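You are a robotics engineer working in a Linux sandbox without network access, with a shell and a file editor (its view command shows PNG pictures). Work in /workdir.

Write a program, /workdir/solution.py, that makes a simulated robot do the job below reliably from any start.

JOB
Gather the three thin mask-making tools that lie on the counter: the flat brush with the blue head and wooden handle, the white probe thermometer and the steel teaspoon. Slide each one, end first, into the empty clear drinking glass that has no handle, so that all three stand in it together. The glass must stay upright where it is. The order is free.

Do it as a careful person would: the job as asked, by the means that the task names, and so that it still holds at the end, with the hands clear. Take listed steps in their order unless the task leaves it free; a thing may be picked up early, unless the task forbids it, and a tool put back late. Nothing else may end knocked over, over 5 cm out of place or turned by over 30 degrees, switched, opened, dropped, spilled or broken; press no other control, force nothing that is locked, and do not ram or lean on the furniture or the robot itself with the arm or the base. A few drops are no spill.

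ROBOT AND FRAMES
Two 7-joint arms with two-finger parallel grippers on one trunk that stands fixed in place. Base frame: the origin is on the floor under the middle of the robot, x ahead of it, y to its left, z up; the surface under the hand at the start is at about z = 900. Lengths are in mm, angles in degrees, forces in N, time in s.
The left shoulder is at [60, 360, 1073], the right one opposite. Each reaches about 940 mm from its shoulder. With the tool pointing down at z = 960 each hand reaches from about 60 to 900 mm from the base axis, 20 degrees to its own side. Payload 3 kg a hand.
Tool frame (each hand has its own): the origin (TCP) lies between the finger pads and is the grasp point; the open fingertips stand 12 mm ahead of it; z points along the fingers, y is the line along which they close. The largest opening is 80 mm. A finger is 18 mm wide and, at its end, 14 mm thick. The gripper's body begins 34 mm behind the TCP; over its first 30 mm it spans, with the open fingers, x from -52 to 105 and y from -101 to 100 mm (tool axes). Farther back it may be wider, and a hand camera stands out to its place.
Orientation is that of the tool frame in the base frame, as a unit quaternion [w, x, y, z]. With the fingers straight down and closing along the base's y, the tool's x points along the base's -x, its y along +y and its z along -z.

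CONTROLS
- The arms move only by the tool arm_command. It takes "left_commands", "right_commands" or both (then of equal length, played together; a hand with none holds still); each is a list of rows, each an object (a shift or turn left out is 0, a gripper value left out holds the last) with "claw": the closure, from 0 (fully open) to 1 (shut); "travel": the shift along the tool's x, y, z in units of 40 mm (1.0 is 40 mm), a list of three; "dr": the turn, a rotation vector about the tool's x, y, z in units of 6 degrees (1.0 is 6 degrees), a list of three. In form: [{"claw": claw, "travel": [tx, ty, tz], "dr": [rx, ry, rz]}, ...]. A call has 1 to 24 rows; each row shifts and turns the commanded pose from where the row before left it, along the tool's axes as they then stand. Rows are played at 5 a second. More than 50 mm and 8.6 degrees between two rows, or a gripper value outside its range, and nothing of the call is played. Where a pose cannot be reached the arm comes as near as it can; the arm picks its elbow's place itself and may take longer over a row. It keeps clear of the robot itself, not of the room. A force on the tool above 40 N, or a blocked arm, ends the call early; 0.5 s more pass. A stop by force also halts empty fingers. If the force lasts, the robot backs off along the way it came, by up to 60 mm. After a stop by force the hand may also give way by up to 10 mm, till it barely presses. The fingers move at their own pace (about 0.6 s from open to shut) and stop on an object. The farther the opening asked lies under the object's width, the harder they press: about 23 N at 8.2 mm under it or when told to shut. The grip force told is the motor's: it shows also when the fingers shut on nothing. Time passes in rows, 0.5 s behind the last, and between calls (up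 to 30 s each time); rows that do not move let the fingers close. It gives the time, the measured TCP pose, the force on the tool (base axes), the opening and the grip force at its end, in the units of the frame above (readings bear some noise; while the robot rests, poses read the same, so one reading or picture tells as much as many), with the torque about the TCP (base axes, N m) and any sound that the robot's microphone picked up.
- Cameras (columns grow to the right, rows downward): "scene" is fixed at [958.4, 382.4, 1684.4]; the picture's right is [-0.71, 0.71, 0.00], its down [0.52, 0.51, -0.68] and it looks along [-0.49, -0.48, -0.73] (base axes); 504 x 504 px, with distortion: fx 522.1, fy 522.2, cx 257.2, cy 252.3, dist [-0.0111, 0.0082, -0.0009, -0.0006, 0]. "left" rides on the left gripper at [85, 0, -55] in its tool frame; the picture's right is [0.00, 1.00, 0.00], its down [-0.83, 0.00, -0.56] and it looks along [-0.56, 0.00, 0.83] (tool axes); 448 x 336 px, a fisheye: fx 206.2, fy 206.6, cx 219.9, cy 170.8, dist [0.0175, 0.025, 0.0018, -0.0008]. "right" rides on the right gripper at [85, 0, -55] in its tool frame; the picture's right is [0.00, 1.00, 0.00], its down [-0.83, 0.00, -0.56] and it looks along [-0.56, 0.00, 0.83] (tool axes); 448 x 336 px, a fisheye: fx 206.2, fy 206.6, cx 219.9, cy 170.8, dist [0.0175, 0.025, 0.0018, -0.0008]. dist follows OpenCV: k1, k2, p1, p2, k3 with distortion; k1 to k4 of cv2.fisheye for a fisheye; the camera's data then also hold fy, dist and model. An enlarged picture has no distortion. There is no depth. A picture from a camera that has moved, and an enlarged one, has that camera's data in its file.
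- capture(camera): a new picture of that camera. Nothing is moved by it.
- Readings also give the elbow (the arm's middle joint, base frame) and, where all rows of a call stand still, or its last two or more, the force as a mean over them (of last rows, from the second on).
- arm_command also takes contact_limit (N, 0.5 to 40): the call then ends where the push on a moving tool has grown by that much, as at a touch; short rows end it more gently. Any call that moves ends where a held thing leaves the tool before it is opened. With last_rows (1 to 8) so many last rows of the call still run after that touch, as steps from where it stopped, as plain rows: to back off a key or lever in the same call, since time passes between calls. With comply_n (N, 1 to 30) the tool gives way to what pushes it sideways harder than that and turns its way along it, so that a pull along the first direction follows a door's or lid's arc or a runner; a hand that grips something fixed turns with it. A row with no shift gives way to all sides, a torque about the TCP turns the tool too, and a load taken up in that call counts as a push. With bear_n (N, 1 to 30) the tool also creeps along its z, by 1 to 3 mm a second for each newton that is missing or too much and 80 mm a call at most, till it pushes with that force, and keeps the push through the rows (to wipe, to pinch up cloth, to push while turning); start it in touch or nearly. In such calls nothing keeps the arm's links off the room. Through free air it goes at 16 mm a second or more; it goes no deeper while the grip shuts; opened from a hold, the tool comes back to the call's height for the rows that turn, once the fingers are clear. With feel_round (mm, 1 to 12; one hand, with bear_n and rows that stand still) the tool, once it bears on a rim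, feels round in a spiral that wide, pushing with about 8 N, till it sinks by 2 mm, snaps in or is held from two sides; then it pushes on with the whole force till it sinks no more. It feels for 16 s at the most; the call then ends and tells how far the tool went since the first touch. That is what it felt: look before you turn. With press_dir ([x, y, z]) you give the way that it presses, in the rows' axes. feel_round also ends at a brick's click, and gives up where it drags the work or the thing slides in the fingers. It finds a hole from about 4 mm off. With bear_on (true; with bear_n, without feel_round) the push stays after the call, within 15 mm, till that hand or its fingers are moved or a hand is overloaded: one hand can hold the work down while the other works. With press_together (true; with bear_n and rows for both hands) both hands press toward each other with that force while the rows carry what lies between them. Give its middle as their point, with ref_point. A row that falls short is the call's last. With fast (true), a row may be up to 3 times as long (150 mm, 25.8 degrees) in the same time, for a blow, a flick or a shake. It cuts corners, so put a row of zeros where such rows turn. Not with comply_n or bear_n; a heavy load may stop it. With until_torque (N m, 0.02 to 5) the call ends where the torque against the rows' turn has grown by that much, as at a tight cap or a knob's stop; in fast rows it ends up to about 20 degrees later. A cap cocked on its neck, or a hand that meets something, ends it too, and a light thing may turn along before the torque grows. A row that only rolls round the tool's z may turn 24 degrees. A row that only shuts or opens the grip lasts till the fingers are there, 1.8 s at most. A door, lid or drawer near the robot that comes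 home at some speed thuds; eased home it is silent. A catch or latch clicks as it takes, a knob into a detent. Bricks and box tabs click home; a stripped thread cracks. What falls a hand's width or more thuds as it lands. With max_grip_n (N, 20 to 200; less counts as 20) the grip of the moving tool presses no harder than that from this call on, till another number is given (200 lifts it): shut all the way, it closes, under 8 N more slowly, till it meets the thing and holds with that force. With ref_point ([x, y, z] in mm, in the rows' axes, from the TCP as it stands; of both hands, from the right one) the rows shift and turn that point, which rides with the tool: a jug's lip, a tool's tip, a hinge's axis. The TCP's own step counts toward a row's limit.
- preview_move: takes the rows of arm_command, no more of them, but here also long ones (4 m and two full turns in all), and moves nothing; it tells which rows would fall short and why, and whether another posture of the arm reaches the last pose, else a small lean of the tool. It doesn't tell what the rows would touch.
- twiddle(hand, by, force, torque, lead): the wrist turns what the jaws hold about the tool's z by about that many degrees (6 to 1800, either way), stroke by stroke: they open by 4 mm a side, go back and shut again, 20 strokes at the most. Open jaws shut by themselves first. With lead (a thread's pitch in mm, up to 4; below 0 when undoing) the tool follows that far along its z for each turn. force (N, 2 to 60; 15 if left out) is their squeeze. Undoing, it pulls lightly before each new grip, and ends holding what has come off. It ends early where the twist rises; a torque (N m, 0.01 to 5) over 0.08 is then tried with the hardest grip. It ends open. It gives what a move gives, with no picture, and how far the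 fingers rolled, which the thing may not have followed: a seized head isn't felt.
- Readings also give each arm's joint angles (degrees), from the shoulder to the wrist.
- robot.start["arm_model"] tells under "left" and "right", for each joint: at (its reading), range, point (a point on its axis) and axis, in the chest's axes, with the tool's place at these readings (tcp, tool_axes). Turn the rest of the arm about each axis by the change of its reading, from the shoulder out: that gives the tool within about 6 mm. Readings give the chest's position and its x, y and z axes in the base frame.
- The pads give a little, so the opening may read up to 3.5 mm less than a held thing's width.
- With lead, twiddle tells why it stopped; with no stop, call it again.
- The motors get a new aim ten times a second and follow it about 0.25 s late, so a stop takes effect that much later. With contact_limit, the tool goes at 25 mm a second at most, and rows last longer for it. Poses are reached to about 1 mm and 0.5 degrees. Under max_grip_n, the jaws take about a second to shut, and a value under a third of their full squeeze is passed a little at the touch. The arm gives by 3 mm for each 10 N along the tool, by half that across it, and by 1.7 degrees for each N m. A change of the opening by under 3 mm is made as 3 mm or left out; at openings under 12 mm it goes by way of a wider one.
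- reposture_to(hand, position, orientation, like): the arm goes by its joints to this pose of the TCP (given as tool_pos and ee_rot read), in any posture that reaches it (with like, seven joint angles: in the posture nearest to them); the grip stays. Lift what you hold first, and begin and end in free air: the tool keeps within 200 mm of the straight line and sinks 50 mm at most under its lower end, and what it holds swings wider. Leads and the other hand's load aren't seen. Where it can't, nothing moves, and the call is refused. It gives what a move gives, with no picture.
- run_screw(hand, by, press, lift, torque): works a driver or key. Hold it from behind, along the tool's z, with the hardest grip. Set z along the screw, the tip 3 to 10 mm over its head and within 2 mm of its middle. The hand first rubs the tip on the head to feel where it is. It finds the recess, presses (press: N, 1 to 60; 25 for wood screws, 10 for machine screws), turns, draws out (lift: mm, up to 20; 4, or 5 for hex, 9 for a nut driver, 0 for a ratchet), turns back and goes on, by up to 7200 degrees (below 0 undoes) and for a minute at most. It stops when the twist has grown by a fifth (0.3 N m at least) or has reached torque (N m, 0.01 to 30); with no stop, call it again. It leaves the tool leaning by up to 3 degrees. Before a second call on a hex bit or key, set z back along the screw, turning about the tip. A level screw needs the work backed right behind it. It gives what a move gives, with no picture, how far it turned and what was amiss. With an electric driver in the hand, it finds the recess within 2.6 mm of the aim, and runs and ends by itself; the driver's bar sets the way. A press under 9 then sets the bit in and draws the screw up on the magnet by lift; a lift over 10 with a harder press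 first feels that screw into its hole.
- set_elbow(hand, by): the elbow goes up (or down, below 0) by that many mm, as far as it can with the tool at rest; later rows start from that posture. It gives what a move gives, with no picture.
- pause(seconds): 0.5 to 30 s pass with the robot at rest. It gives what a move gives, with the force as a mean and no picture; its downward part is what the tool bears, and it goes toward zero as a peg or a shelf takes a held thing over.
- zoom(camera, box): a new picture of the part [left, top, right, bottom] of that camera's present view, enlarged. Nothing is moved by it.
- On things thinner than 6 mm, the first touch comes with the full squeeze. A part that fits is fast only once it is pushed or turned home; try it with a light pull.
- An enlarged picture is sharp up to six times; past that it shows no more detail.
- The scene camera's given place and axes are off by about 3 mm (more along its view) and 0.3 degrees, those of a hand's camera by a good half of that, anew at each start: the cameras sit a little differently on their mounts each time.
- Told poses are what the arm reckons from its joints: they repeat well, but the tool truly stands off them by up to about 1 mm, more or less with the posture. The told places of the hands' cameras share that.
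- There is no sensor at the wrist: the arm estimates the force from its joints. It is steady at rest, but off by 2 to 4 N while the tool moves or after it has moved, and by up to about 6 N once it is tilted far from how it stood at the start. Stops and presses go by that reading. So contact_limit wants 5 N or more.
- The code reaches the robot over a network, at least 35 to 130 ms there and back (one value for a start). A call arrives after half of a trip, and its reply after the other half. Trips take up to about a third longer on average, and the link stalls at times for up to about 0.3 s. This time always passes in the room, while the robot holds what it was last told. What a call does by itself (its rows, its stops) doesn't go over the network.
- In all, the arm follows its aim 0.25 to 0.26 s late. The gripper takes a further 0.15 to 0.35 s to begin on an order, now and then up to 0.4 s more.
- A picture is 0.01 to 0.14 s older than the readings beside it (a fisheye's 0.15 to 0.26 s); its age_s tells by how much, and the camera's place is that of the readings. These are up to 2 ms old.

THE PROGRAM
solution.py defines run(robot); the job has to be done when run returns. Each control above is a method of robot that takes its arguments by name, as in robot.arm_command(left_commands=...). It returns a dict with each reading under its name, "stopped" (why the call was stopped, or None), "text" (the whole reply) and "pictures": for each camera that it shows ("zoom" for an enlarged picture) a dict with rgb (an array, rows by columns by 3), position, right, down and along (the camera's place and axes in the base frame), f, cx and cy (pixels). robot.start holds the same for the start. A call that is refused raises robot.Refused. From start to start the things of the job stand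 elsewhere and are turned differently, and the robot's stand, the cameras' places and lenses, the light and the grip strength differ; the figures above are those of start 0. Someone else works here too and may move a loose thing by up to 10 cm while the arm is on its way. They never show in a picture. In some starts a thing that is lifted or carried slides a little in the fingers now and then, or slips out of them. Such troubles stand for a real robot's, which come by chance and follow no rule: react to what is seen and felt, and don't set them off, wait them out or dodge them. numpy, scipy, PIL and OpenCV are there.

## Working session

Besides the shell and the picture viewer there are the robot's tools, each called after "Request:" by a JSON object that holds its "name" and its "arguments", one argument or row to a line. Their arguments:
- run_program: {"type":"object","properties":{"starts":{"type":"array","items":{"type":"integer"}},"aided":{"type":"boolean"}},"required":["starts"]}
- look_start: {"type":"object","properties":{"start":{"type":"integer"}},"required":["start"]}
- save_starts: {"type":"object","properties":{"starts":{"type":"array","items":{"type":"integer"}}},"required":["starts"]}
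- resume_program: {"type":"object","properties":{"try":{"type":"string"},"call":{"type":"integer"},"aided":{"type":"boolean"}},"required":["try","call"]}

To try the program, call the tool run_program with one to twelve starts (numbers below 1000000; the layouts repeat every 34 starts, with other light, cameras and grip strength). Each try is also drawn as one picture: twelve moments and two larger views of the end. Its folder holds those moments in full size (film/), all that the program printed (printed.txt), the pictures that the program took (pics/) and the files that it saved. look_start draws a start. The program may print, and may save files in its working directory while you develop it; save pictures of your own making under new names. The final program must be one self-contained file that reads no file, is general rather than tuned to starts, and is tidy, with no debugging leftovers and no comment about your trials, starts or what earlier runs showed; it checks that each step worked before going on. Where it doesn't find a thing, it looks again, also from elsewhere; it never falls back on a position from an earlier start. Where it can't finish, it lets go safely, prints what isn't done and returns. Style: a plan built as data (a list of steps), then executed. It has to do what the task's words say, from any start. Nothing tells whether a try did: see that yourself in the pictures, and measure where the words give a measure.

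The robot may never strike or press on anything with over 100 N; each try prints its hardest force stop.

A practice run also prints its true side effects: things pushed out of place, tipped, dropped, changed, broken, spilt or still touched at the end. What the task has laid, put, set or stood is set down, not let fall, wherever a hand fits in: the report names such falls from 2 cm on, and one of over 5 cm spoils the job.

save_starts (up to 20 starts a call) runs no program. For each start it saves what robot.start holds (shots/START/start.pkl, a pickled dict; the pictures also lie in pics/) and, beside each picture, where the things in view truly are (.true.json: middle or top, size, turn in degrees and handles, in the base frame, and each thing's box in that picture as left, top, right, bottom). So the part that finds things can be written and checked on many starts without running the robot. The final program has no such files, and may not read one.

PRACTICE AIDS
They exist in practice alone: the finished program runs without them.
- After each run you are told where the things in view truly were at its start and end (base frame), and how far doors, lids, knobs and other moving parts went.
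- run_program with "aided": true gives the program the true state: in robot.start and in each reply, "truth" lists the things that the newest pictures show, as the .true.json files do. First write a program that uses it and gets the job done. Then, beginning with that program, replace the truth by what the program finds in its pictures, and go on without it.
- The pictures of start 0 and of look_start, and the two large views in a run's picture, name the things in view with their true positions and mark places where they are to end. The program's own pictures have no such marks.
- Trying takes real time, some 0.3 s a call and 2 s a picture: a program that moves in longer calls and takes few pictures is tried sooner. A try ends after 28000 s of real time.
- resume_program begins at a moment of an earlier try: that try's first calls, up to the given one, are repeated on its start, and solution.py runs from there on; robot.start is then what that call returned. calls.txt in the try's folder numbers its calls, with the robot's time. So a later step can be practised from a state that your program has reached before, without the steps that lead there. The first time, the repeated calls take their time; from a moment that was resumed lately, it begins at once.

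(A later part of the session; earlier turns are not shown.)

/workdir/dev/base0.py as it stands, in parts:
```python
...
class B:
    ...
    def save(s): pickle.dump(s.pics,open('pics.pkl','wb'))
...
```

```bash
cd /workdir && sed -n 1015,1130p solution.py; sed -n 1355,1750p solution.py
```

```text
def shortfall(value, least, ample, weight):
    """A cost that sets in under an ample value and rules out anything under the least."""
    return np.where(value < least, UNFIT, weight * np.clip((ample - value) / (ample - least), 0, 1) ** 2)


@dataclass
class Grip:
    side: str
    tool: Tool
    attitude: Attitude  # how the tool lay
    x: float            # where along the tool
    end: int            # the end that goes into the glass
    hand: np.ndarray    # the hand's pose in the tool's axes
    cost: float

    @property
    def kind(self):
        return self.tool.name, self.side, self.x

    @property
    def width(self):
        return self.tool.width(self.x)

    @property
    def opening(self):
        return self.width + 2 * FINGER_ROOM

    @property
    def loosened(self):
        """The opening that lets the tool go: small for a thin part, so that the fingers fit in the glass's mouth."""
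        return self.opening if self.width > 8 else self.width + FINGER_ROOM

    @property
    def load(self):
        """The tool's balls in the hand's axes."""
        return self.tool.at(np.linalg.inv(self.hand))


def grips_of(tool, attitude, side, holds):
    """The ways to pinch a lying tool."""
    for (x, end, cost), (camera, slant), roll in product(holds, SLANTS, attitude.rolls):
        least, most = attitude.slants.get(x, (slant, slant))
        if not least <= slant <= most:
            continue
        rotation = about("x", roll) @ about("y", -end * slant) @ about("z", 180 * (camera * end > 0)) @ DOWN
        tips = np.array(list(product((-9, 9), np.array([-1, 1]) * (tool.width(x) / 2 + FINGER_ROOM + 14), [12])))
        height = TIP_CLEARANCE - (tips @ rotation.T)[:, 2].min()
        middle = place(attitude.lie, tool.spine(np.array([x])))[0]
        hand = pose(rotation, middle + rotation[:, 2] * (height - middle[2]) / rotation[2, 2])
        yield Grip(side, tool, attitude, x, end, np.linalg.inv(attitude.lie) @ hand,
                   cost + abs(slant) / 12 + abs(roll) / 2)


def presses_of(tool, attitude):
    """Poses of a hand, in a lying tool's axes, whose shut fingers press on it with their ends or an edge of them."""
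    for x in np.linspace(12 - tool.half, tool.half - 12, 5):
        top = max(place(attitude.lie, np.array([(x, 0, z) for z in tool.section(x)[1:]])), key=lambda point: point[2])
        for yaw, slant in product(range(15, 360, 30), (0, -18, 18, -34, 34, -48, 48)):
            rotation = about("z", yaw) @ about("y", slant) @ DOWN
            yield np.linalg.inv(attitude.lie) @ pose(rotation, top - rotation @ (-9 * np.sign(slant), 0, 12))


def varied(grips, count):
    """The best of these grips, where each counts for less the more of its sort come before it."""
    before, ranks = Counter(), []
    for grip in grips:
        sort = grip.side, grip.end, grip.hand[0, 0] > 0
        ranks.append(grip.cost + 0.4 * before[sort])
        before[sort] += 1
    return [grips[i] for i in np.argsort(ranks)[:count]]


def stands_of(tool, end):
    """Poses of a tool with this end on the glass's floor, leaning toward +x, and their costs.

    The fingers follow a short tool into the glass's mouth. To leave them room there, it may also stand nearer the
    middle, or stop just short of the floor.
    """
    leans, feet = np.arange(0, 40, 2.0), np.arange(-24, 30, 1.5)
    found = []
    for spin, aside in product(range(0, 360, 30), range(-21, 22, 7)):
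        rotation = about("y", leans) @ about("z", spin) @ about("y", 90 * end)
        tips = np.stack([-feet, np.full_like(feet, aside), np.zeros_like(feet)], -1)
        poses = pose(rotation[:, None], tips - (rotation @ tool.tip(end))[:, None])
        cover = tool.at(poses)
        lift = GLASS_FLOOR - (cover[..., 2] - cover[..., 3]).min(-1)
        poses[..., 2, 3] += lift
        cover[..., 2] += lift[..., None]
        fits = wall_gap(cover) >= 3
        for i in np.nonzero(fits.any(1))[0][::-3][:4]:
            room = poses[i, fits[i]]
            if aside == 0 and tool.half < GLASS_HEIGHT:
                found += [(shifted(at, over * UP), over - leans[i] / 3) for at in room[::-3] for over in (0, 6)]
            else:
                found += [(at, -leans[i] / 3) for at in (room[[0, -1]] if len(room) > 4 else room[-1:])]
    stands, costs = map(np.array, zip(*found))
    return stands, costs - costs.min()


def slides_to(tool, end, stands):
    """Ways of a tool from over the glass's mouth down to these stands, from the middle of the glass's foot."""
    tip = place(stands, tool.tip(end)[None])[:, 0]
    axis = -end * stands[:, :3, 0]
    lean = np.degrees(np.arccos(np.clip(axis[:, 2], -1, 1)))
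    rotation = turn(unit(np.cross(axis, UP)) * np.minimum(lean, 7)[:, None]) @ stands[:, :3, :3]
    near = tip * [0.8, 0.8, 1] + 10 * UP
    over = tip - unit(axis * [1, 1, 0]) * np.einsum("ni,ni->n", tip, unit(axis * [1, 1, 0]))[:, None]
    over = (over + 12 * axis) * [0.8, 0.8, 0] + (GLASS_HEIGHT + 22) * UP
    tips = over[:, None] + np.linspace(0, 1, 8)[:, None] * (near - over)[:, None]
    down = pose(rotation[:, None], tips - (rotation @ tool.tip(end))[:, None])
    return np.concatenate([down, stands[:, None]], 1)


class Planner:
# ---------------------------------------------------------------- the robot's controls

class Body:
    """The robot's controls, in poses."""

    def __init__(self, robot):
        self.robot = robot
        self.reading = dict(robot.start)

    def call(self, control, **arguments):
        try:
            reply = getattr(self.robot, control)(**arguments)
        except self.robot.Refused as refusal:
            raise Trouble(f"{control} was refused: {refusal}") from refusal
        self.reading.update(reply)
        return reply

    def hand(self, side):
        w, x, y, z = self.reading[f"{side}_ee_rot"]
        return pose(Rotation.from_quat([x, y, z, w]).as_matrix(), self.reading[f"{side}_tool_pos"])

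    def joints(self, side):
        return np.array(self.reading[f"{side}_joint angles"], float)

    def opening(self, side):
        return self.reading[f"{side}_gripper_width"]

    def shut_on_nothing(self, side):
        return self.opening(side) < 1.2

    def move(self, side, way, step=35.0, angle=7.0, **options):
        """Take the hand through these poses at an even pace; tells why it stopped early, if it did."""
        way = refined(np.concatenate([self.hand(side)[None], np.reshape(way, (-1, 4, 4))]), step / 8, angle / 8)
        steps = np.linalg.inv(way[:-1]) @ way[1:]
        progress = np.cumsum(np.maximum(length(steps[:, :3, 3]) / step, length(turn_of(steps[:, :3, :3])) / angle))
        count = int(np.ceil(progress[-1] + 0.01))
        marks = np.searchsorted(progress, np.arange(1, count) / count * progress[-1]) + 1
        way = way[[0, *marks, -1]]
        for first in range(0, count, 24):
            part = np.concatenate([self.hand(side)[None], way[first + 1:first + 25]])
            rows = [{"travel": (row[:3, 3] / 40).tolist(), "dr": (turn_of(row[:3, :3]) / 6).tolist()}
                    for row in np.linalg.inv(part[:-1]) @ part[1:]]
            stopped = self.call("arm_command", **{f"{side}_commands": rows}, **options)["stopped"]
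            if stopped:
                return stopped
            off = np.linalg.inv(self.hand(side)) @ part[-1]
            if length(off[:3, 3]) > 8 or length(turn_of(off[:3, :3])) > 4:
                return "the arm fell short"
        return None

    def open_to(self, side, width):
        self.call("arm_command", **{f"{side}_commands": [{"claw": float(np.clip(1 - width / 80, 0, 1))}]})

    def reposture(self, side, goal, joints):
        """Go to a pose in the posture nearest to these joint angles, if the arm finds a way."""
        x, y, z, w = Rotation.from_matrix(goal[:3, :3]).as_quat().tolist()
        with suppress(Trouble):
            self.call("reposture_to", hand=side, position=goal[:3, 3].tolist(), orientation=[w, x, y, z],
                      like=joints.tolist())

# ---------------------------------------------------------------- the steps

ROUNDS, SEARCHES = 16, 3
LOOKOUTS = [((450, 260, 1350), (860, 260, TOP)), ((520, 560, 1350), (860, 400, TOP)),
            ((530, 220, 1310), (900, 200, TOP))]


class Job:
    """The steps of the job. Each checks its outcome, and raises Trouble where that is amiss."""

    def __init__(self, robot):
        self.body = Body(robot)
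        self.world = World()
        self.planner = Planner(robot.start, self.world)
        self.eyes = Eyes(Cameras(self.body, self.planner.arms), self.world)
        self.grip = None                # how the tool in the hand is held
        self.tried = None               # the kind of grip that was tried last
        self.by_touch = False           # whether the fingers shut without a last look
        self.slide = None               # the held tool's way into the glass
        self.balks = 0                  # how often it has failed to go in with this grip
        self.setbacks = Counter()       # tool's name: how often it has given trouble

    # -- moving

    def must(self, stopped):
        if stopped:
            raise Trouble(stopped)

    def note_arms(self):
        for side in SIDES:
            self.planner.joints[side] = self.body.joints(side)
            self.world.idle_arm[other(side)] = self.planner.arms[side].cover(self.body.joints(side))

    def holds(self, side):
        return self.grip is not None and self.grip.side == side

    def way_to(self, side, goal, tool=None):
        self.note_arms()
        return self.planner.transit(side, self.body.joints(side), self.body.hand(side), goal, self.body.opening(side),
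                                    self.world.obstacles(side, tool), self.grip.load if self.holds(side) else None)

    def follow(self, side, way):
        self.must(self.body.move(side, way, *((25, 6) if self.holds(side) else (35, 7))))

    def travel(self, side, goal, tool=None):
        if not within(self.body.hand(side), goal, 3, 1.5):
            way = self.way_to(side, goal, tool)
            if way is None:
                raise Trouble(f"no free way for the {side} hand")
            self.follow(side, way)

    def stand_by(self, side, goal):
        """Bring an empty hand to a pose high over the counter, with the arm in an easy posture."""
        arm, hand = self.planner.arms[side], self.body.hand(side)
        if not within(hand, goal, 3, 1.5):
            way = self.way_to(side, goal)
            self.follow(side, shifted(hand, (goal[2, 3] - hand[2, 3]) * UP) if way is None else way)
        easy = arm.reach(goal[None, None])[0][0, -1]
        if np.abs(self.body.joints(side) - easy).max() > 45:
            self.body.reposture(side, goal, easy)
        if self.body.opening(side) < 70:
            self.body.open_to(side, 80)

    def post(self, side):
        """Where a hand waits and watches the glass."""
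        x, y, _ = self.world.glass
        return aimed(np.array([np.clip(x - 200, 430, 600), y + 420 * SIDES[side], 1330]), self.world.glass + 140 * UP)

    def wait_at_post(self, side):
        if not within(self.body.hand(side), self.post(side), 25, 5) or self.body.opening(side) < 70:
            self.stand_by(side, self.post(side))

    def lowest_first(self):
        return sorted(SIDES, key=lambda side: self.body.hand(side)[2, 3])

    # -- looking

    def survey(self):
        """Find the glass, the tools and all that stands round them, from other places too if need be."""
        self.world.lying.clear()
        for lookout, target in LOOKOUTS:
            for side in self.lowest_first():
                mirror = np.array([1, SIDES[side], 1])
                self.stand_by(side, aimed(lookout * mirror, target * mirror))
            if self.eyes.survey():
                self.inspect_glass()
                if len(self.world.lying) + len(self.world.standing) == len(TOOLS):
                    return
        if self.world.glass is None or not self.world.lying:
            raise Trouble("the glass or a tool is not to be seen")

    def inspect_glass(self):
        for side in self.lowest_first():
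            self.wait_at_post(side)
        self.eyes.inspect_glass()
        self.note_arms()

    def check_hold(self):
        """Make sure that the tool is still in the fingers. Tells whether it can be seen how it sits there."""
        if self.body.shut_on_nothing(self.grip.side):
            raise Trouble(f"the {self.grip.tool.name} has slipped out")
        return self.eyes.look_at_held(self.grip, self.body.hand(self.grip.side))

    # -- handling

    def touch_down(self, side, hand):
        """Lower the fingers, ever more slowly, to this pose or a little past it; tells how far above it they touch."""
        for way, step, limit in (([backed(hand, 50), backed(hand, 20)], 5, 10), (backed(hand, 3), 3, 6),
                                 ([hand, shifted(hand, -7 * UP)], 1, 6)):
            if self.body.move(side, way, step=step, contact_limit=limit):
                break
        return self.body.hand(side)[2, 3] - hand[2, 3]

    def straddle(self, grip):
        """Bring the open fingers down round the tool; tells whether it then lies between them.

        Seen end on, a tool is hard to make out. If it proves not to have moved, the next try goes by touch alone.
        """
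        side, tool = grip.side, grip.tool
        planned = self.world.lying[tool.name]
        self.wait_at_post(other(side))
        self.body.open_to(side, grip.opening)
        self.travel(side, backed(planned @ grip.hand, HOVER), tool)
        lies = self.eyes.look_again(tool, side)
        if not within(lies, planned, 9, 6):
            return False
        hand = lies @ grip.hand
        counter = self.touch_down(side, hand) + TIP_CLEARANCE
        if counter < 4:
            self.must(self.body.move(side, shifted(hand, max(counter, -3) * UP)))
            if self.by_touch or self.eyes.straddled(grip):
                return True
        self.must(self.body.move(side, backed(hand, HOVER), step=15))
        self.by_touch = within(self.eyes.look_again(tool, side), lies, 6, 4)
        return False

    def pinch(self, tool, choose):
        """Take a tool off the counter with the grip that choose gives for where it lies."""
        self.tried, self.by_touch = None, False
        for _ in range(5):
            self.note_arms()
            grip = choose(tool, self.world.lying[tool.name])
            if grip is None:
                raise Trouble(f"no grip suits the {tool.name} where it lies")
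            self.tried = grip.kind
            if self.straddle(grip):
                break
        else:
            raise Trouble(f"the fingers do not get round the {tool.name}")
        self.body.open_to(grip.side, 0)
        if self.body.shut_on_nothing(grip.side) or not -12 < self.body.opening(grip.side) - grip.width < 4:
            self.body.open_to(grip.side, grip.opening)
            raise Trouble(f"the fingers did not shut on the {tool.name}")
        self.grip, self.balks = grip, 0
        del self.world.lying[tool.name]
        self.must(self.body.move(grip.side, shifted(self.body.hand(grip.side), LIFT * UP), step=12))
        self.check_hold()

    def release(self):
        """Open the fingers and draw them back."""
        side, hand = self.grip.side, self.body.hand(self.grip.side)
        self.body.open_to(side, self.grip.loosened)
        self.grip = None
        self.must(self.body.move(side, backed(hand, 45), step=8))
        self.must(self.body.move(side, backed(hand, HOVER), step=15))

    def take(self, tool):
        self.pinch(tool, self.planner.best_grip)

    def take_to_move(self, tool):
        self.pinch(tool, self.planner.shifting_grip)

    def drag(self, tool):
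        """Slide a tool that is too hemmed in to be pinched to where it has more room, under the shut fingertips."""
        self.note_arms()
        planned = self.world.lying[tool.name]
        drag = self.planner.best_drag(tool, planned)
        if drag is None:
            raise Trouble(f"no hand can get at the {tool.name} where it lies")
        side, hand, shift = drag
        self.wait_at_post(other(side))
        self.body.open_to(side, 0)
        self.travel(side, backed(hand, HOVER), tool)
        lies = self.eyes.look_again(tool, side)
        if not within(lies, planned, 9, 6):
            raise Trouble(f"the {tool.name} does not lie where it was seen")
        hand = lies @ np.linalg.inv(planned) @ hand
        if self.touch_down(side, hand) > 8:
            raise Trouble(f"the fingers were held up over the {tool.name}")
        hand = self.body.hand(side)
        self.must(self.body.move(side, shifted(hand, shift), step=6, bear_n=6, press_dir=(-hand[2, :3]).tolist()))
        self.must(self.body.move(side, backed(self.body.hand(side), HOVER), step=12))
        self.world.lying[tool.name] = shifted(lies, shift)
        if within(self.eyes.look_again(tool, side), lies, 15, 10):
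            raise Trouble(f"the {tool.name} did not slide along")

    def lay_down(self, tool):
        """Lay the held tool on a free part of the counter, where it is good to take."""
        side = self.grip.side
        for lies in self.planner.best_rests(self.grip):
            way = self.way_to(side, shifted(lies @ self.grip.hand, HOVER * UP), tool)
            if way is not None:
                break
        else:
            raise Trouble(f"there is no free place for the {tool.name}")
        self.follow(side, way)
        self.check_hold()
        hand = lies @ self.grip.hand
        self.must(self.body.move(side, [shifted(hand, HOVER * UP), shifted(hand, 25 * UP)], step=12, angle=4))
        self.body.move(side, shifted(hand, -10 * UP), step=1.5, contact_limit=6)
        self.world.lying[tool.name] = lies
        self.release()
        self.eyes.look_again(tool, side)

    def bring(self, tool):
        """Carry the tool over the glass's mouth, and look at both there."""
        grip, side = self.grip, self.grip.side
        self.balks += 1
        for _ in range(5):
            ways, costs = self.planner.slides(tool, grip.end)
            near = within(shifted(ways[:, 0] @ grip.hand, STANDOFF * UP), self.body.hand(side), 30, 12)
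            for _, self.slide in self.planner.insertions(grip, (ways, costs + 6 * ~near))[:8]:
                over = shifted(self.slide[0] @ grip.hand, STANDOFF * UP)
                if within(over, self.body.hand(side), 30, 12):
                    return
                way = self.way_to(side, over, tool)
                if way is not None:
                    break
            else:
                raise Trouble(f"no way takes the {tool.name} into the glass as it is held")
            self.follow(side, way)
            if not self.eyes.glass_unmoved():
                self.eyes.inspect_glass()
            if not self.check_hold():
                raise Trouble(f"the {tool.name} cannot be made out in the fingers")
        raise Trouble(f"the {tool.name} does not stay put in the fingers")

    def slide_in(self, tool):
        """Slide the tool down till its end is felt on the glass's floor; draw it out again if it is held up."""
        side, way = self.grip.side, self.slide @ self.grip.hand
        over = shifted(way[0], STANDOFF * UP)
        self.must(self.body.move(side, [over, way[0]], step=12, angle=4))
        deeper = shifted(way[-1], np.outer((-3, -6), UP))
        deeper = deeper[hand_gap(deeper, self.grip.loosened, self.world.obstacles(side, tool)) > 3]
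        self.body.move(side, [*way[1:], *deeper], step=3, angle=1.5, contact_limit=6)
        self.body.call("pause", seconds=0.5)
        height = self.body.hand(side)[2, 3]
        if self.body.shut_on_nothing(side):
            raise Trouble(f"the {tool.name} has slipped out")
        if height > way[-1, 2, 3] + 12:
            self.planner.barred.append((tool, self.slide[-1]))
            self.must(self.body.move(side, [*way[way[:, 2, 3] > height][::-1], over], step=8, angle=3))
            raise Trouble(f"the {tool.name} was held up on its way into the glass")

    def let_go(self, tool):
        self.world.standing[tool.name] = self.body.hand(self.grip.side) @ np.linalg.inv(self.grip.hand)
        self.release()

    def confirm(self, tool):
        expected = set(self.world.standing)
        self.inspect_glass()
        missing = expected - set(self.world.standing)
        if missing:
            raise Trouble(f"the {' and the '.join(missing)} cannot be seen to stand in the glass")

    def note_setback(self, tool):
        self.setbacks[tool.name if tool else "search"] += 1
        self.planner.failures[self.tried] += 1
        self.tried = self.grip and self.grip.kind

    def recover(self):
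        """Feel whether a tool is still held, and draw empty hands back from what they were at."""
        self.body.call("pause", seconds=1)
        if self.grip and self.body.shut_on_nothing(self.grip.side):
            self.grip = None
        for side in SIDES:
            hand = self.body.hand(side)
            if not self.holds(side) and hand[2, 3] < TOP + 260:
                self.body.move(side, backed(hand, HOVER), step=12)

    def take_stock(self):
        self.recover()
        if self.grip:
            self.check_hold()
        else:
            self.survey()

    def give_up(self):
        """Put down what is still held and take the hands away."""
        self.recover()
        if self.grip:
            self.lay_down(self.grip.tool)
        if self.world.glass is not None:
            self.inspect_glass()


def make_plan(job):
    """The steps that are left, as pairs of a step and the tool that it is for."""
    insert = [Job.bring, Job.slide_in, Job.let_go, Job.confirm]
    plan = []
    if job.grip:
        afresh = [Job.lay_down, Job.take] if job.balks >= 2 else []
        plan += [(step, job.grip.tool) for step in afresh + insert]
    waiting = [tool for tool in TOOLS.values() if tool.name in job.world.lying]
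    for tool in sorted(waiting, key=lambda tool: job.setbacks[tool.name] // 3):
        lies = job.world.lying[tool.name]
        if not plan and job.planner.best_grip(tool, lies) is None:
            if job.planner.shifting_grip(tool, lies) is None:
                return [(Job.drag, tool)]
            plan += [(Job.take_to_move, tool), (Job.lay_down, tool)]
        plan += [(step, tool) for step in [Job.take] + insert]
    return plan


def run(robot):
    job = Job(robot)
    for _ in range(ROUNDS):
        tool = None
        try:
            job.take_stock()
            for step, tool in make_plan(job):
                step(job, tool)
        except Trouble as trouble:
            print(f"Trouble: {trouble}")
            job.note_setback(tool)
        else:
            if len(job.world.standing) == len(TOOLS):
                print("Done: all three tools stand in the glass.")
                return
        if job.setbacks["search"] == SEARCHES:
            break
    try:
        job.give_up()
    except Trouble as trouble:
        print(f"Trouble: {trouble}")
    print("Not seen to stand in the glass:", ", ".join(name for name in TOOLS if name not in job.world.standing))
```

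```bash
cd /workdir && for r in 048_start110 048_start106; do echo $r; grep -v zoom runs/$r/calls.txt | grep -B4 pause | tr '\n' ';' | sed 's/ arm_command//g; s/--;/\n/g'; echo; done; ls runs/048_start110/pics | grep png | sed -n 28,50p | tr '\n' ' '; cat runs/048_start110/pics/040_zoom.json; sed -n 780,828p solution.py; sed -n 955,982p solution.py; sed -n 1003,1016p solution.py
```

```text
048_start110
1 1.6 s pause;
36 75.5 s;38 77.4 s;39 78.8 s;43 83.7 s;44 85.3 s pause;
81 153.7 s;83 155.6 s;84 157.0 s;88 161.9 s;89 163.5 s pause;
125 250.3 s;126 251.1 s;128 253.1 s;129 254.5 s;130 256.1 s pause;
167 334.4 s;168 335.2 s;170 337.5 s;171 339.0 s;172 340.6 s pause;
216 422.1 s;223 427.6 s;224 433.2 s;225 437.5 s;226 438.6 s pause;
249 509.1 s;256 522.5 s;257 527.9 s;258 531.9 s;259 533.0 s pause;
282 624.9 s;289 649.2 s;290 654.6 s;291 658.0 s;292 659.1 s pause;
048_start106
1 1.6 s pause;
36 79.9 s;38 81.9 s;39 83.3 s;43 88.5 s;44 90.1 s pause;
88 153.0 s;94 159.1 s;95 164.5 s;96 167.5 s;97 168.6 s pause;
121 258.7 s;127 280.6 s;128 286.0 s;129 290.2 s;130 291.3 s pause;
152 366.4 s;158 382.0 s;159 387.5 s;160 391.8 s;161 392.9 s pause;
039_zoom.png 046_zoom.png 049_zoom.png 050_zoom.png 051_zoom.png 060_zoom.png 061_zoom.png 062_zoom.png 064_zoom.png 065_zoom.png 066_zoom.png 067_zoom.png 068_zoom.png 069_zoom.png 070_zoom.png 071_zoom.png 072_zoom.png 074_zoom.png 076_zoom.png 077_zoom.png 078_zoom.png 079_zoom.png 080_zoom.png 

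def find_between_fingers(views, grip, lies):
    """The pose of a tool that the open fingers stand round, if it has hardly moved."""
    pivot = pose(position=(grip.x, 0, 0))
    level = lies @ np.linalg.inv(grip.attitude.lie)

    def posed(rows):
        return level @ pivot @ shifted(on_counter(rows), -TOP * UP) @ np.linalg.inv(pivot) @ grip.attitude.lie

    candidates = combinations(range(-24, 25, 6), range(-16, 17, 4), range(-15, 16, 3))
    return fit(views, FIGURES[grip.tool.name], posed, candidates, (3, 2, 2),
               lambda rows: 0.03 * np.log1p(((rows / (5, 3, 3)) ** 2).sum(1)))


def find_standing(views, tool, glass, end, last=None):
    """The pose of a tool that stands in the glass on this end, by where its axis meets the floor and the mouth."""
    def posed(rows):
        foot = np.insert(rows[:, :2], 2, GLASS_FLOOR + 1 + rows[:, 5], 1)
        axis = unit(np.insert(rows[:, 2:4], 2, GLASS_HEIGHT, 1) - foot)
        lean = turn(unit(np.cross(UP, axis)) * np.degrees(np.arccos(axis[:, 2:])))
        rotation = lean @ about("z", rows[:, 4]) @ about("y", 90 * end)
        return pose(rotation, glass + foot - rotation @ np.array([end * tool.half, 0, 6]))

    def doubt(rows):
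        outside = np.maximum(length(rows[:, :2]) - 30, 0) + np.maximum(length(rows[:, 2:4]) - 35, 0)
        swung = 0 if last is None else length(posed(rows)[:, :3, 0] - last[:3, 0])
        return 0.01 * outside ** 2 + 0.001 * rows[:, 5] ** 2 + 0.05 * np.log1p((swung / 0.35) ** 2)

    feet = np.concatenate([circle(0, 1), circle(14, 6), circle(27, 13)])[:, :2]
    mouths = np.concatenate([circle(10, 6), circle(22, 16), circle(31, 30)])[:, :2]
    candidates = np.array([(*foot, *mouth, spin, 0) for foot, mouth, spin in product(feet, mouths, (0, 120, 240))])
    return fit(views, FIGURES[tool.name], posed, candidates, (5, 5, 3, 3, 35, 2), doubt, keep=5)


def find_held(views, grip, hand):
    """The pose of a tool in the fingers: it may have slid or swung between the pads, but little else."""
    loose = 7 if grip.tool is SPOON else 2
    usual = np.array([10, 1.5, 5, loose, 12, loose])

    def posed(rows):
        return hand @ pose(turn(rows[:, 3:]), rows[:, :3]) @ np.linalg.inv(grip.hand)

    candidates = combinations(range(-28, 29, 7), [0], (-7, 0, 7), [0], range(-45, 46, 3), [0])
    return fit(views, FIGURES[grip.tool.name], posed, candidates, (3, 1, 2, loose / 2, 2, loose / 2),
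               lambda rows: 0.03 * np.log1p(((rows / usual) ** 2).sum(1)) + 0.01 * (rows[:, 1] / usual[1]) ** 2)


def seen_as(views, colour, points):
            raise Trouble(f"the {tool.name} is no longer to be seen where it lay")
        return self.world.lying[tool.name]

    def straddled(self, grip):
        """Whether the tool still lies between the open fingers."""
        last = self.world.lying[grip.tool.name]
        views = self.cameras.views([grip.side], [last[:3, 3]], 190)
        lies = find_between_fingers(views, grip, last)
        along, across, _ = np.abs((lies @ grip.hand - last @ grip.hand)[:3, 3] @ last[:3, :3])
        return along < 12 and across < 6 and quality(views, FIGURES[grip.tool.name], lies) > LIKELY

    def look_at_held(self, grip, hand):
        """See how the tool sits in the fingers. Tells whether it is seen there."""
        middle = (hand @ np.linalg.inv(grip.hand))[:3, 3]
        views = self.look(["scene", other(grip.side)], middle, 140) + self.cameras.views([grip.side], [middle], 300)
        at = find_held(views, grip, hand)
        self.ends[grip.tool.name] = grip.end
        if quality(views, FIGURES[grip.tool.name], at) < LIKELY:
            return False
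        grip.hand = np.linalg.inv(at) @ hand
        return True

    def glass_unmoved(self):
        views = self.look(CAMERAS, self.world.glass + 50 * UP, 120)
        seen = find_round(views, GLASS_FIGURE, self.world.glass[:2], (45, 45))
        return length(seen[:3, 3] - self.world.glass) < 7 and quality(views, GLASS_FIGURE, seen) > LIKELY

    def inspect_glass(self):
            for view in views:
                view.blank_out(tool.at(at))

# ---------------------------------------------------------------- planning grips and ways

HOVER, LIFT, STANDOFF = 70.0, 45.0, 30.0
FINGER_ROOM = 9.0
TIP_CLEARANCE = 1.5
NUDGE = 6.0         # how far a tool may have to push aside one that stands in the glass
UNFIT = 1e6
# The hand's camera ahead (1) or behind (-1), and how far the fingers slant toward the leading end.
SLANTS = [*product([1], (-12, 0, 10, 20, 30)), *product([-1], (-12, 0, 10, 20))]

cat: runs/048_start110/pics/040_zoom.json: No such file or directory
```

```bash
cd /workdir && cat > dev/t_slip.py <<'EOF'
import sys, glob, json, os
from PIL import Image, ImageDraw
run = sys.argv[1]
files = sorted(glob.glob(f"runs/{run}/pics/*.png"))
print(len(files))
names = [os.path.basename(f) for f in files]
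print(names[:110])
EOF
python3 dev/t_slip.py 048_start110; cat runs/048_start110/pics/039_zoom.json; sed -n 24,48p runs/048_start110/calls.txt
```

```text
179
['000_left.png', '000_right.png', '000_scene.png', '004_zoom.png', '005_zoom.png', '006_zoom.png', '008_zoom.png', '009_zoom.png', '010_zoom.png', '011_zoom.png', '012_zoom.png', '013_zoom.png', '014_zoom.png', '015_zoom.png', '017_zoom.png', '018_zoom.png', '020_zoom.png', '021_zoom.png', '022_zoom.png', '024_zoom.png', '025_zoom.png', '026_zoom.png', '028_zoom.png', '029_zoom.png', '033_zoom.png', '034_zoom.png', '035_zoom.png', '039_zoom.png', '046_zoom.png', '049_zoom.png', '050_zoom.png', '051_zoom.png', '060_zoom.png', '061_zoom.png', '062_zoom.png', '064_zoom.png', '065_zoom.png', '066_zoom.png', '067_zoom.png', '068_zoom.png', '069_zoom.png', '070_zoom.png', '071_zoom.png', '072_zoom.png', '074_zoom.png', '076_zoom.png', '077_zoom.png', '078_zoom.png', '079_zoom.png', '080_zoom.png', '081_zoom.png', '083_zoom.png', '084_zoom.png', '088_zoom.png', '089_zoom.png', '090_zoom.png', '094_zoom.png', '100_zoom.png', '103_zoom.png', '104_zoom.png', '105_zoom.png', '114_zoom.png', '115_zoom.png', '116_zoom.png', '117_zoom.png', '118_zoom.png', '119_zoom.png', '120_zoom.png', '121_zoom.png', '122_zoom.png', '123_zoom.png', '124_zoom.png', '125_zoom.png', '126_zoom.png', '128_zoom.png', '129_zoom.png', '130_zoom.png', '131_zoom.png', '132_zoom.png', '133_zoom.png', '135_zoom.png', '136_zoom.png', '139_zoom.png', '140_zoom.png', '141_zoom.png', '145_zoom.png', '150_zoom.png', '159_zoom.png', '161_zoom.png', '162_zoom.png', '163_zoom.png', '164_zoom.png', '165_zoom.png', '166_zoom.png', '167_zoom.png', '168_zoom.png', '169_zoom.png', '170_zoom.png', '171_zoom.png', '172_zoom.png', '174_zoom.png', '175_zoom.png', '176_zoom.png',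 '177_zoom.png', '178_zoom.png', '179_zoom.png', '181_zoom.png', '182_zoom.png', '186_zoom.png', '187_zoom.png']
{"position": [623.7, 330.0, 1067.1], "right": [0.8538, -0.5207, -0.0049], "down": [-0.5191, -0.8518, 0.0702], "along": [-0.0407, -0.0574, -0.9975], "f": 193.2, "cx": 222.6, "cy": 262.2, "age_s": 0.211}24 32.5 s zoom
25 38.2 s arm_command
26 40.9 s arm_command
27 41.0 s zoom
28 41.4 s zoom
29 41.8 s zoom
30 63.5 s arm_command
31 66.7 s arm_command
32 66.8 s zoom
33 70.4 s arm_command
34 72.2 s arm_command
35 74.7 s arm_command
36 75.5 s arm_command
37 75.6 s zoom
38 77.4 s arm_command
39 78.8 s arm_command
40 78.9 s zoom
41 79.3 s zoom
42 79.7 s zoom
43 83.7 s arm_command
44 85.3 s pause
45 87.1 s arm_command
46 90.5 s arm_command
47 92.1 s arm_command
48 94.8 s arm_command
```

```bash
cd /workdir && cat > dev/t_slip.py <<'EOF'
import sys, glob, os
from PIL import Image, ImageDraw
rows = []
for spec in sys.argv[1:]:
    run, calls = spec.split(":")
    files = sorted(glob.glob(f"runs/{run}/pics/*_zoom.png"), key=lambda f: int(os.path.basename(f).split("_")[0]))
    zooms = [int(l.split()[0]) for l in open(f"runs/{run}/calls.txt") if l.strip().endswith("zoom")]
    print(run, len(files), len(zooms))
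    by = dict(zip(zooms, files))
    rows.append([(f"{run[4:]} c{c}", by[int(c)]) for c in calls.split(",")])
S = 360
sheet = Image.new("RGB", (S * max(map(len, rows)), S * len(rows)))
for j, row in enumerate(rows):
    for i, (label, f) in enumerate(row):
        im = Image.open(f).convert("RGB"); im.thumbnail((S, S))
        ImageDraw.Draw(im).text((4, 4), label, fill=(255, 0, 0))
        sheet.paste(im, (S * i, S * j))
sheet.save("dev/v.png")
EOF
python3 dev/t_slip.py 048_start110:37,40,41,42 048_start110:82,85,86,87 048_start106:37,40,41,42
```

```text
048_start110 176 176
048_start110 176 176
048_start106 92 92
```

View /workdir/dev/v.png

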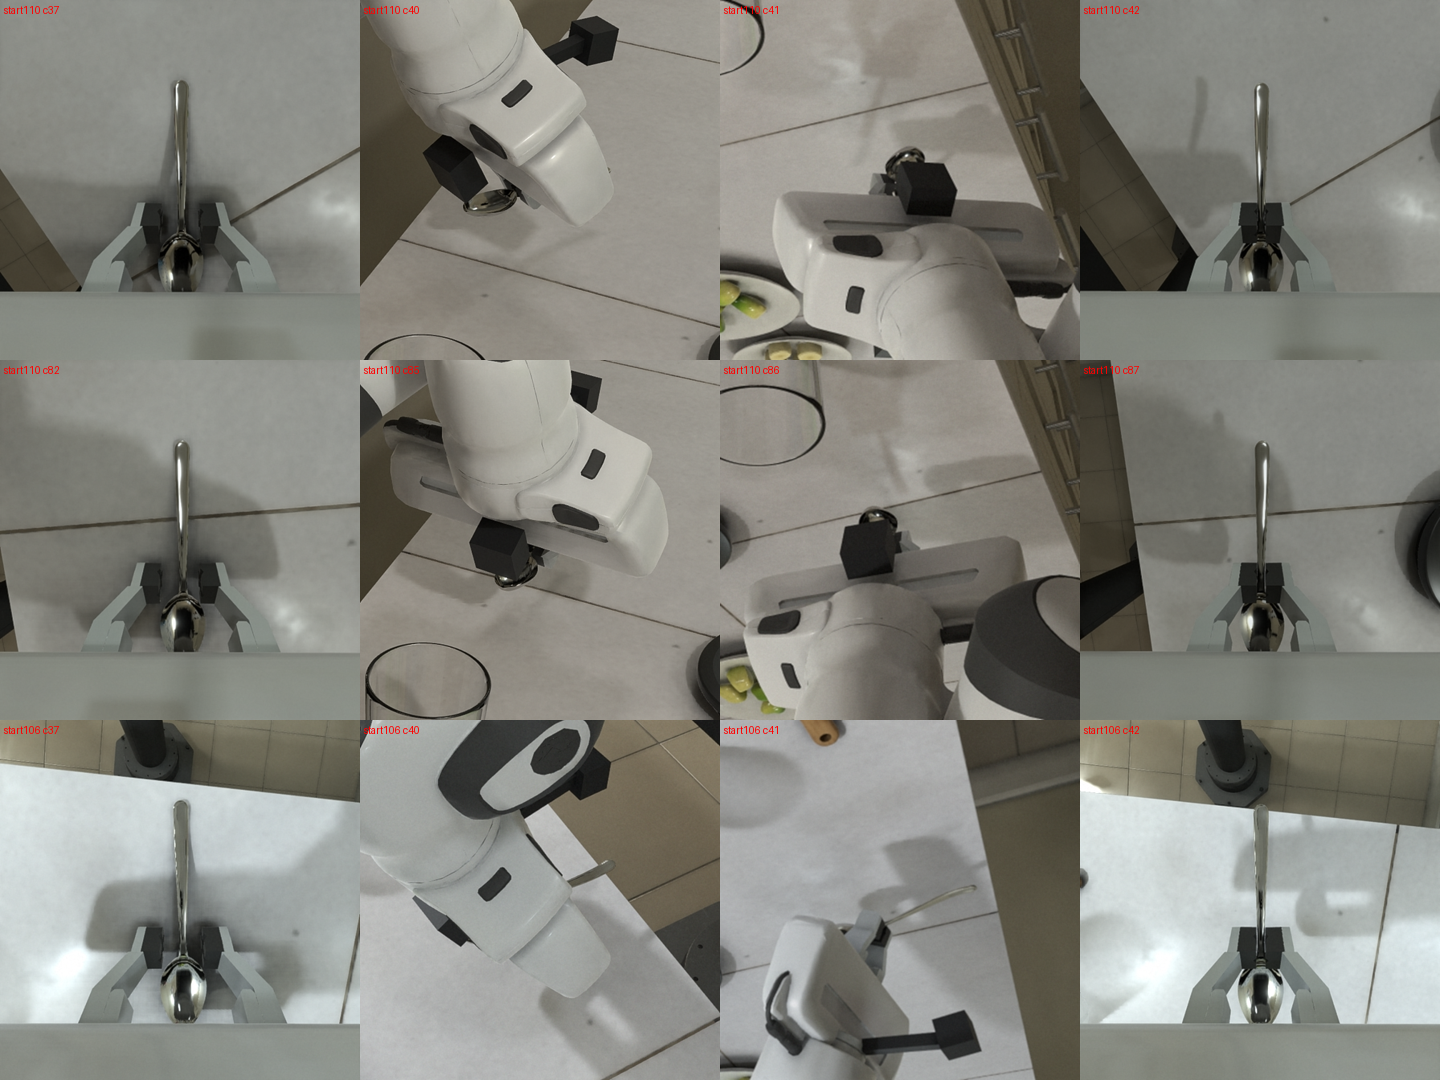

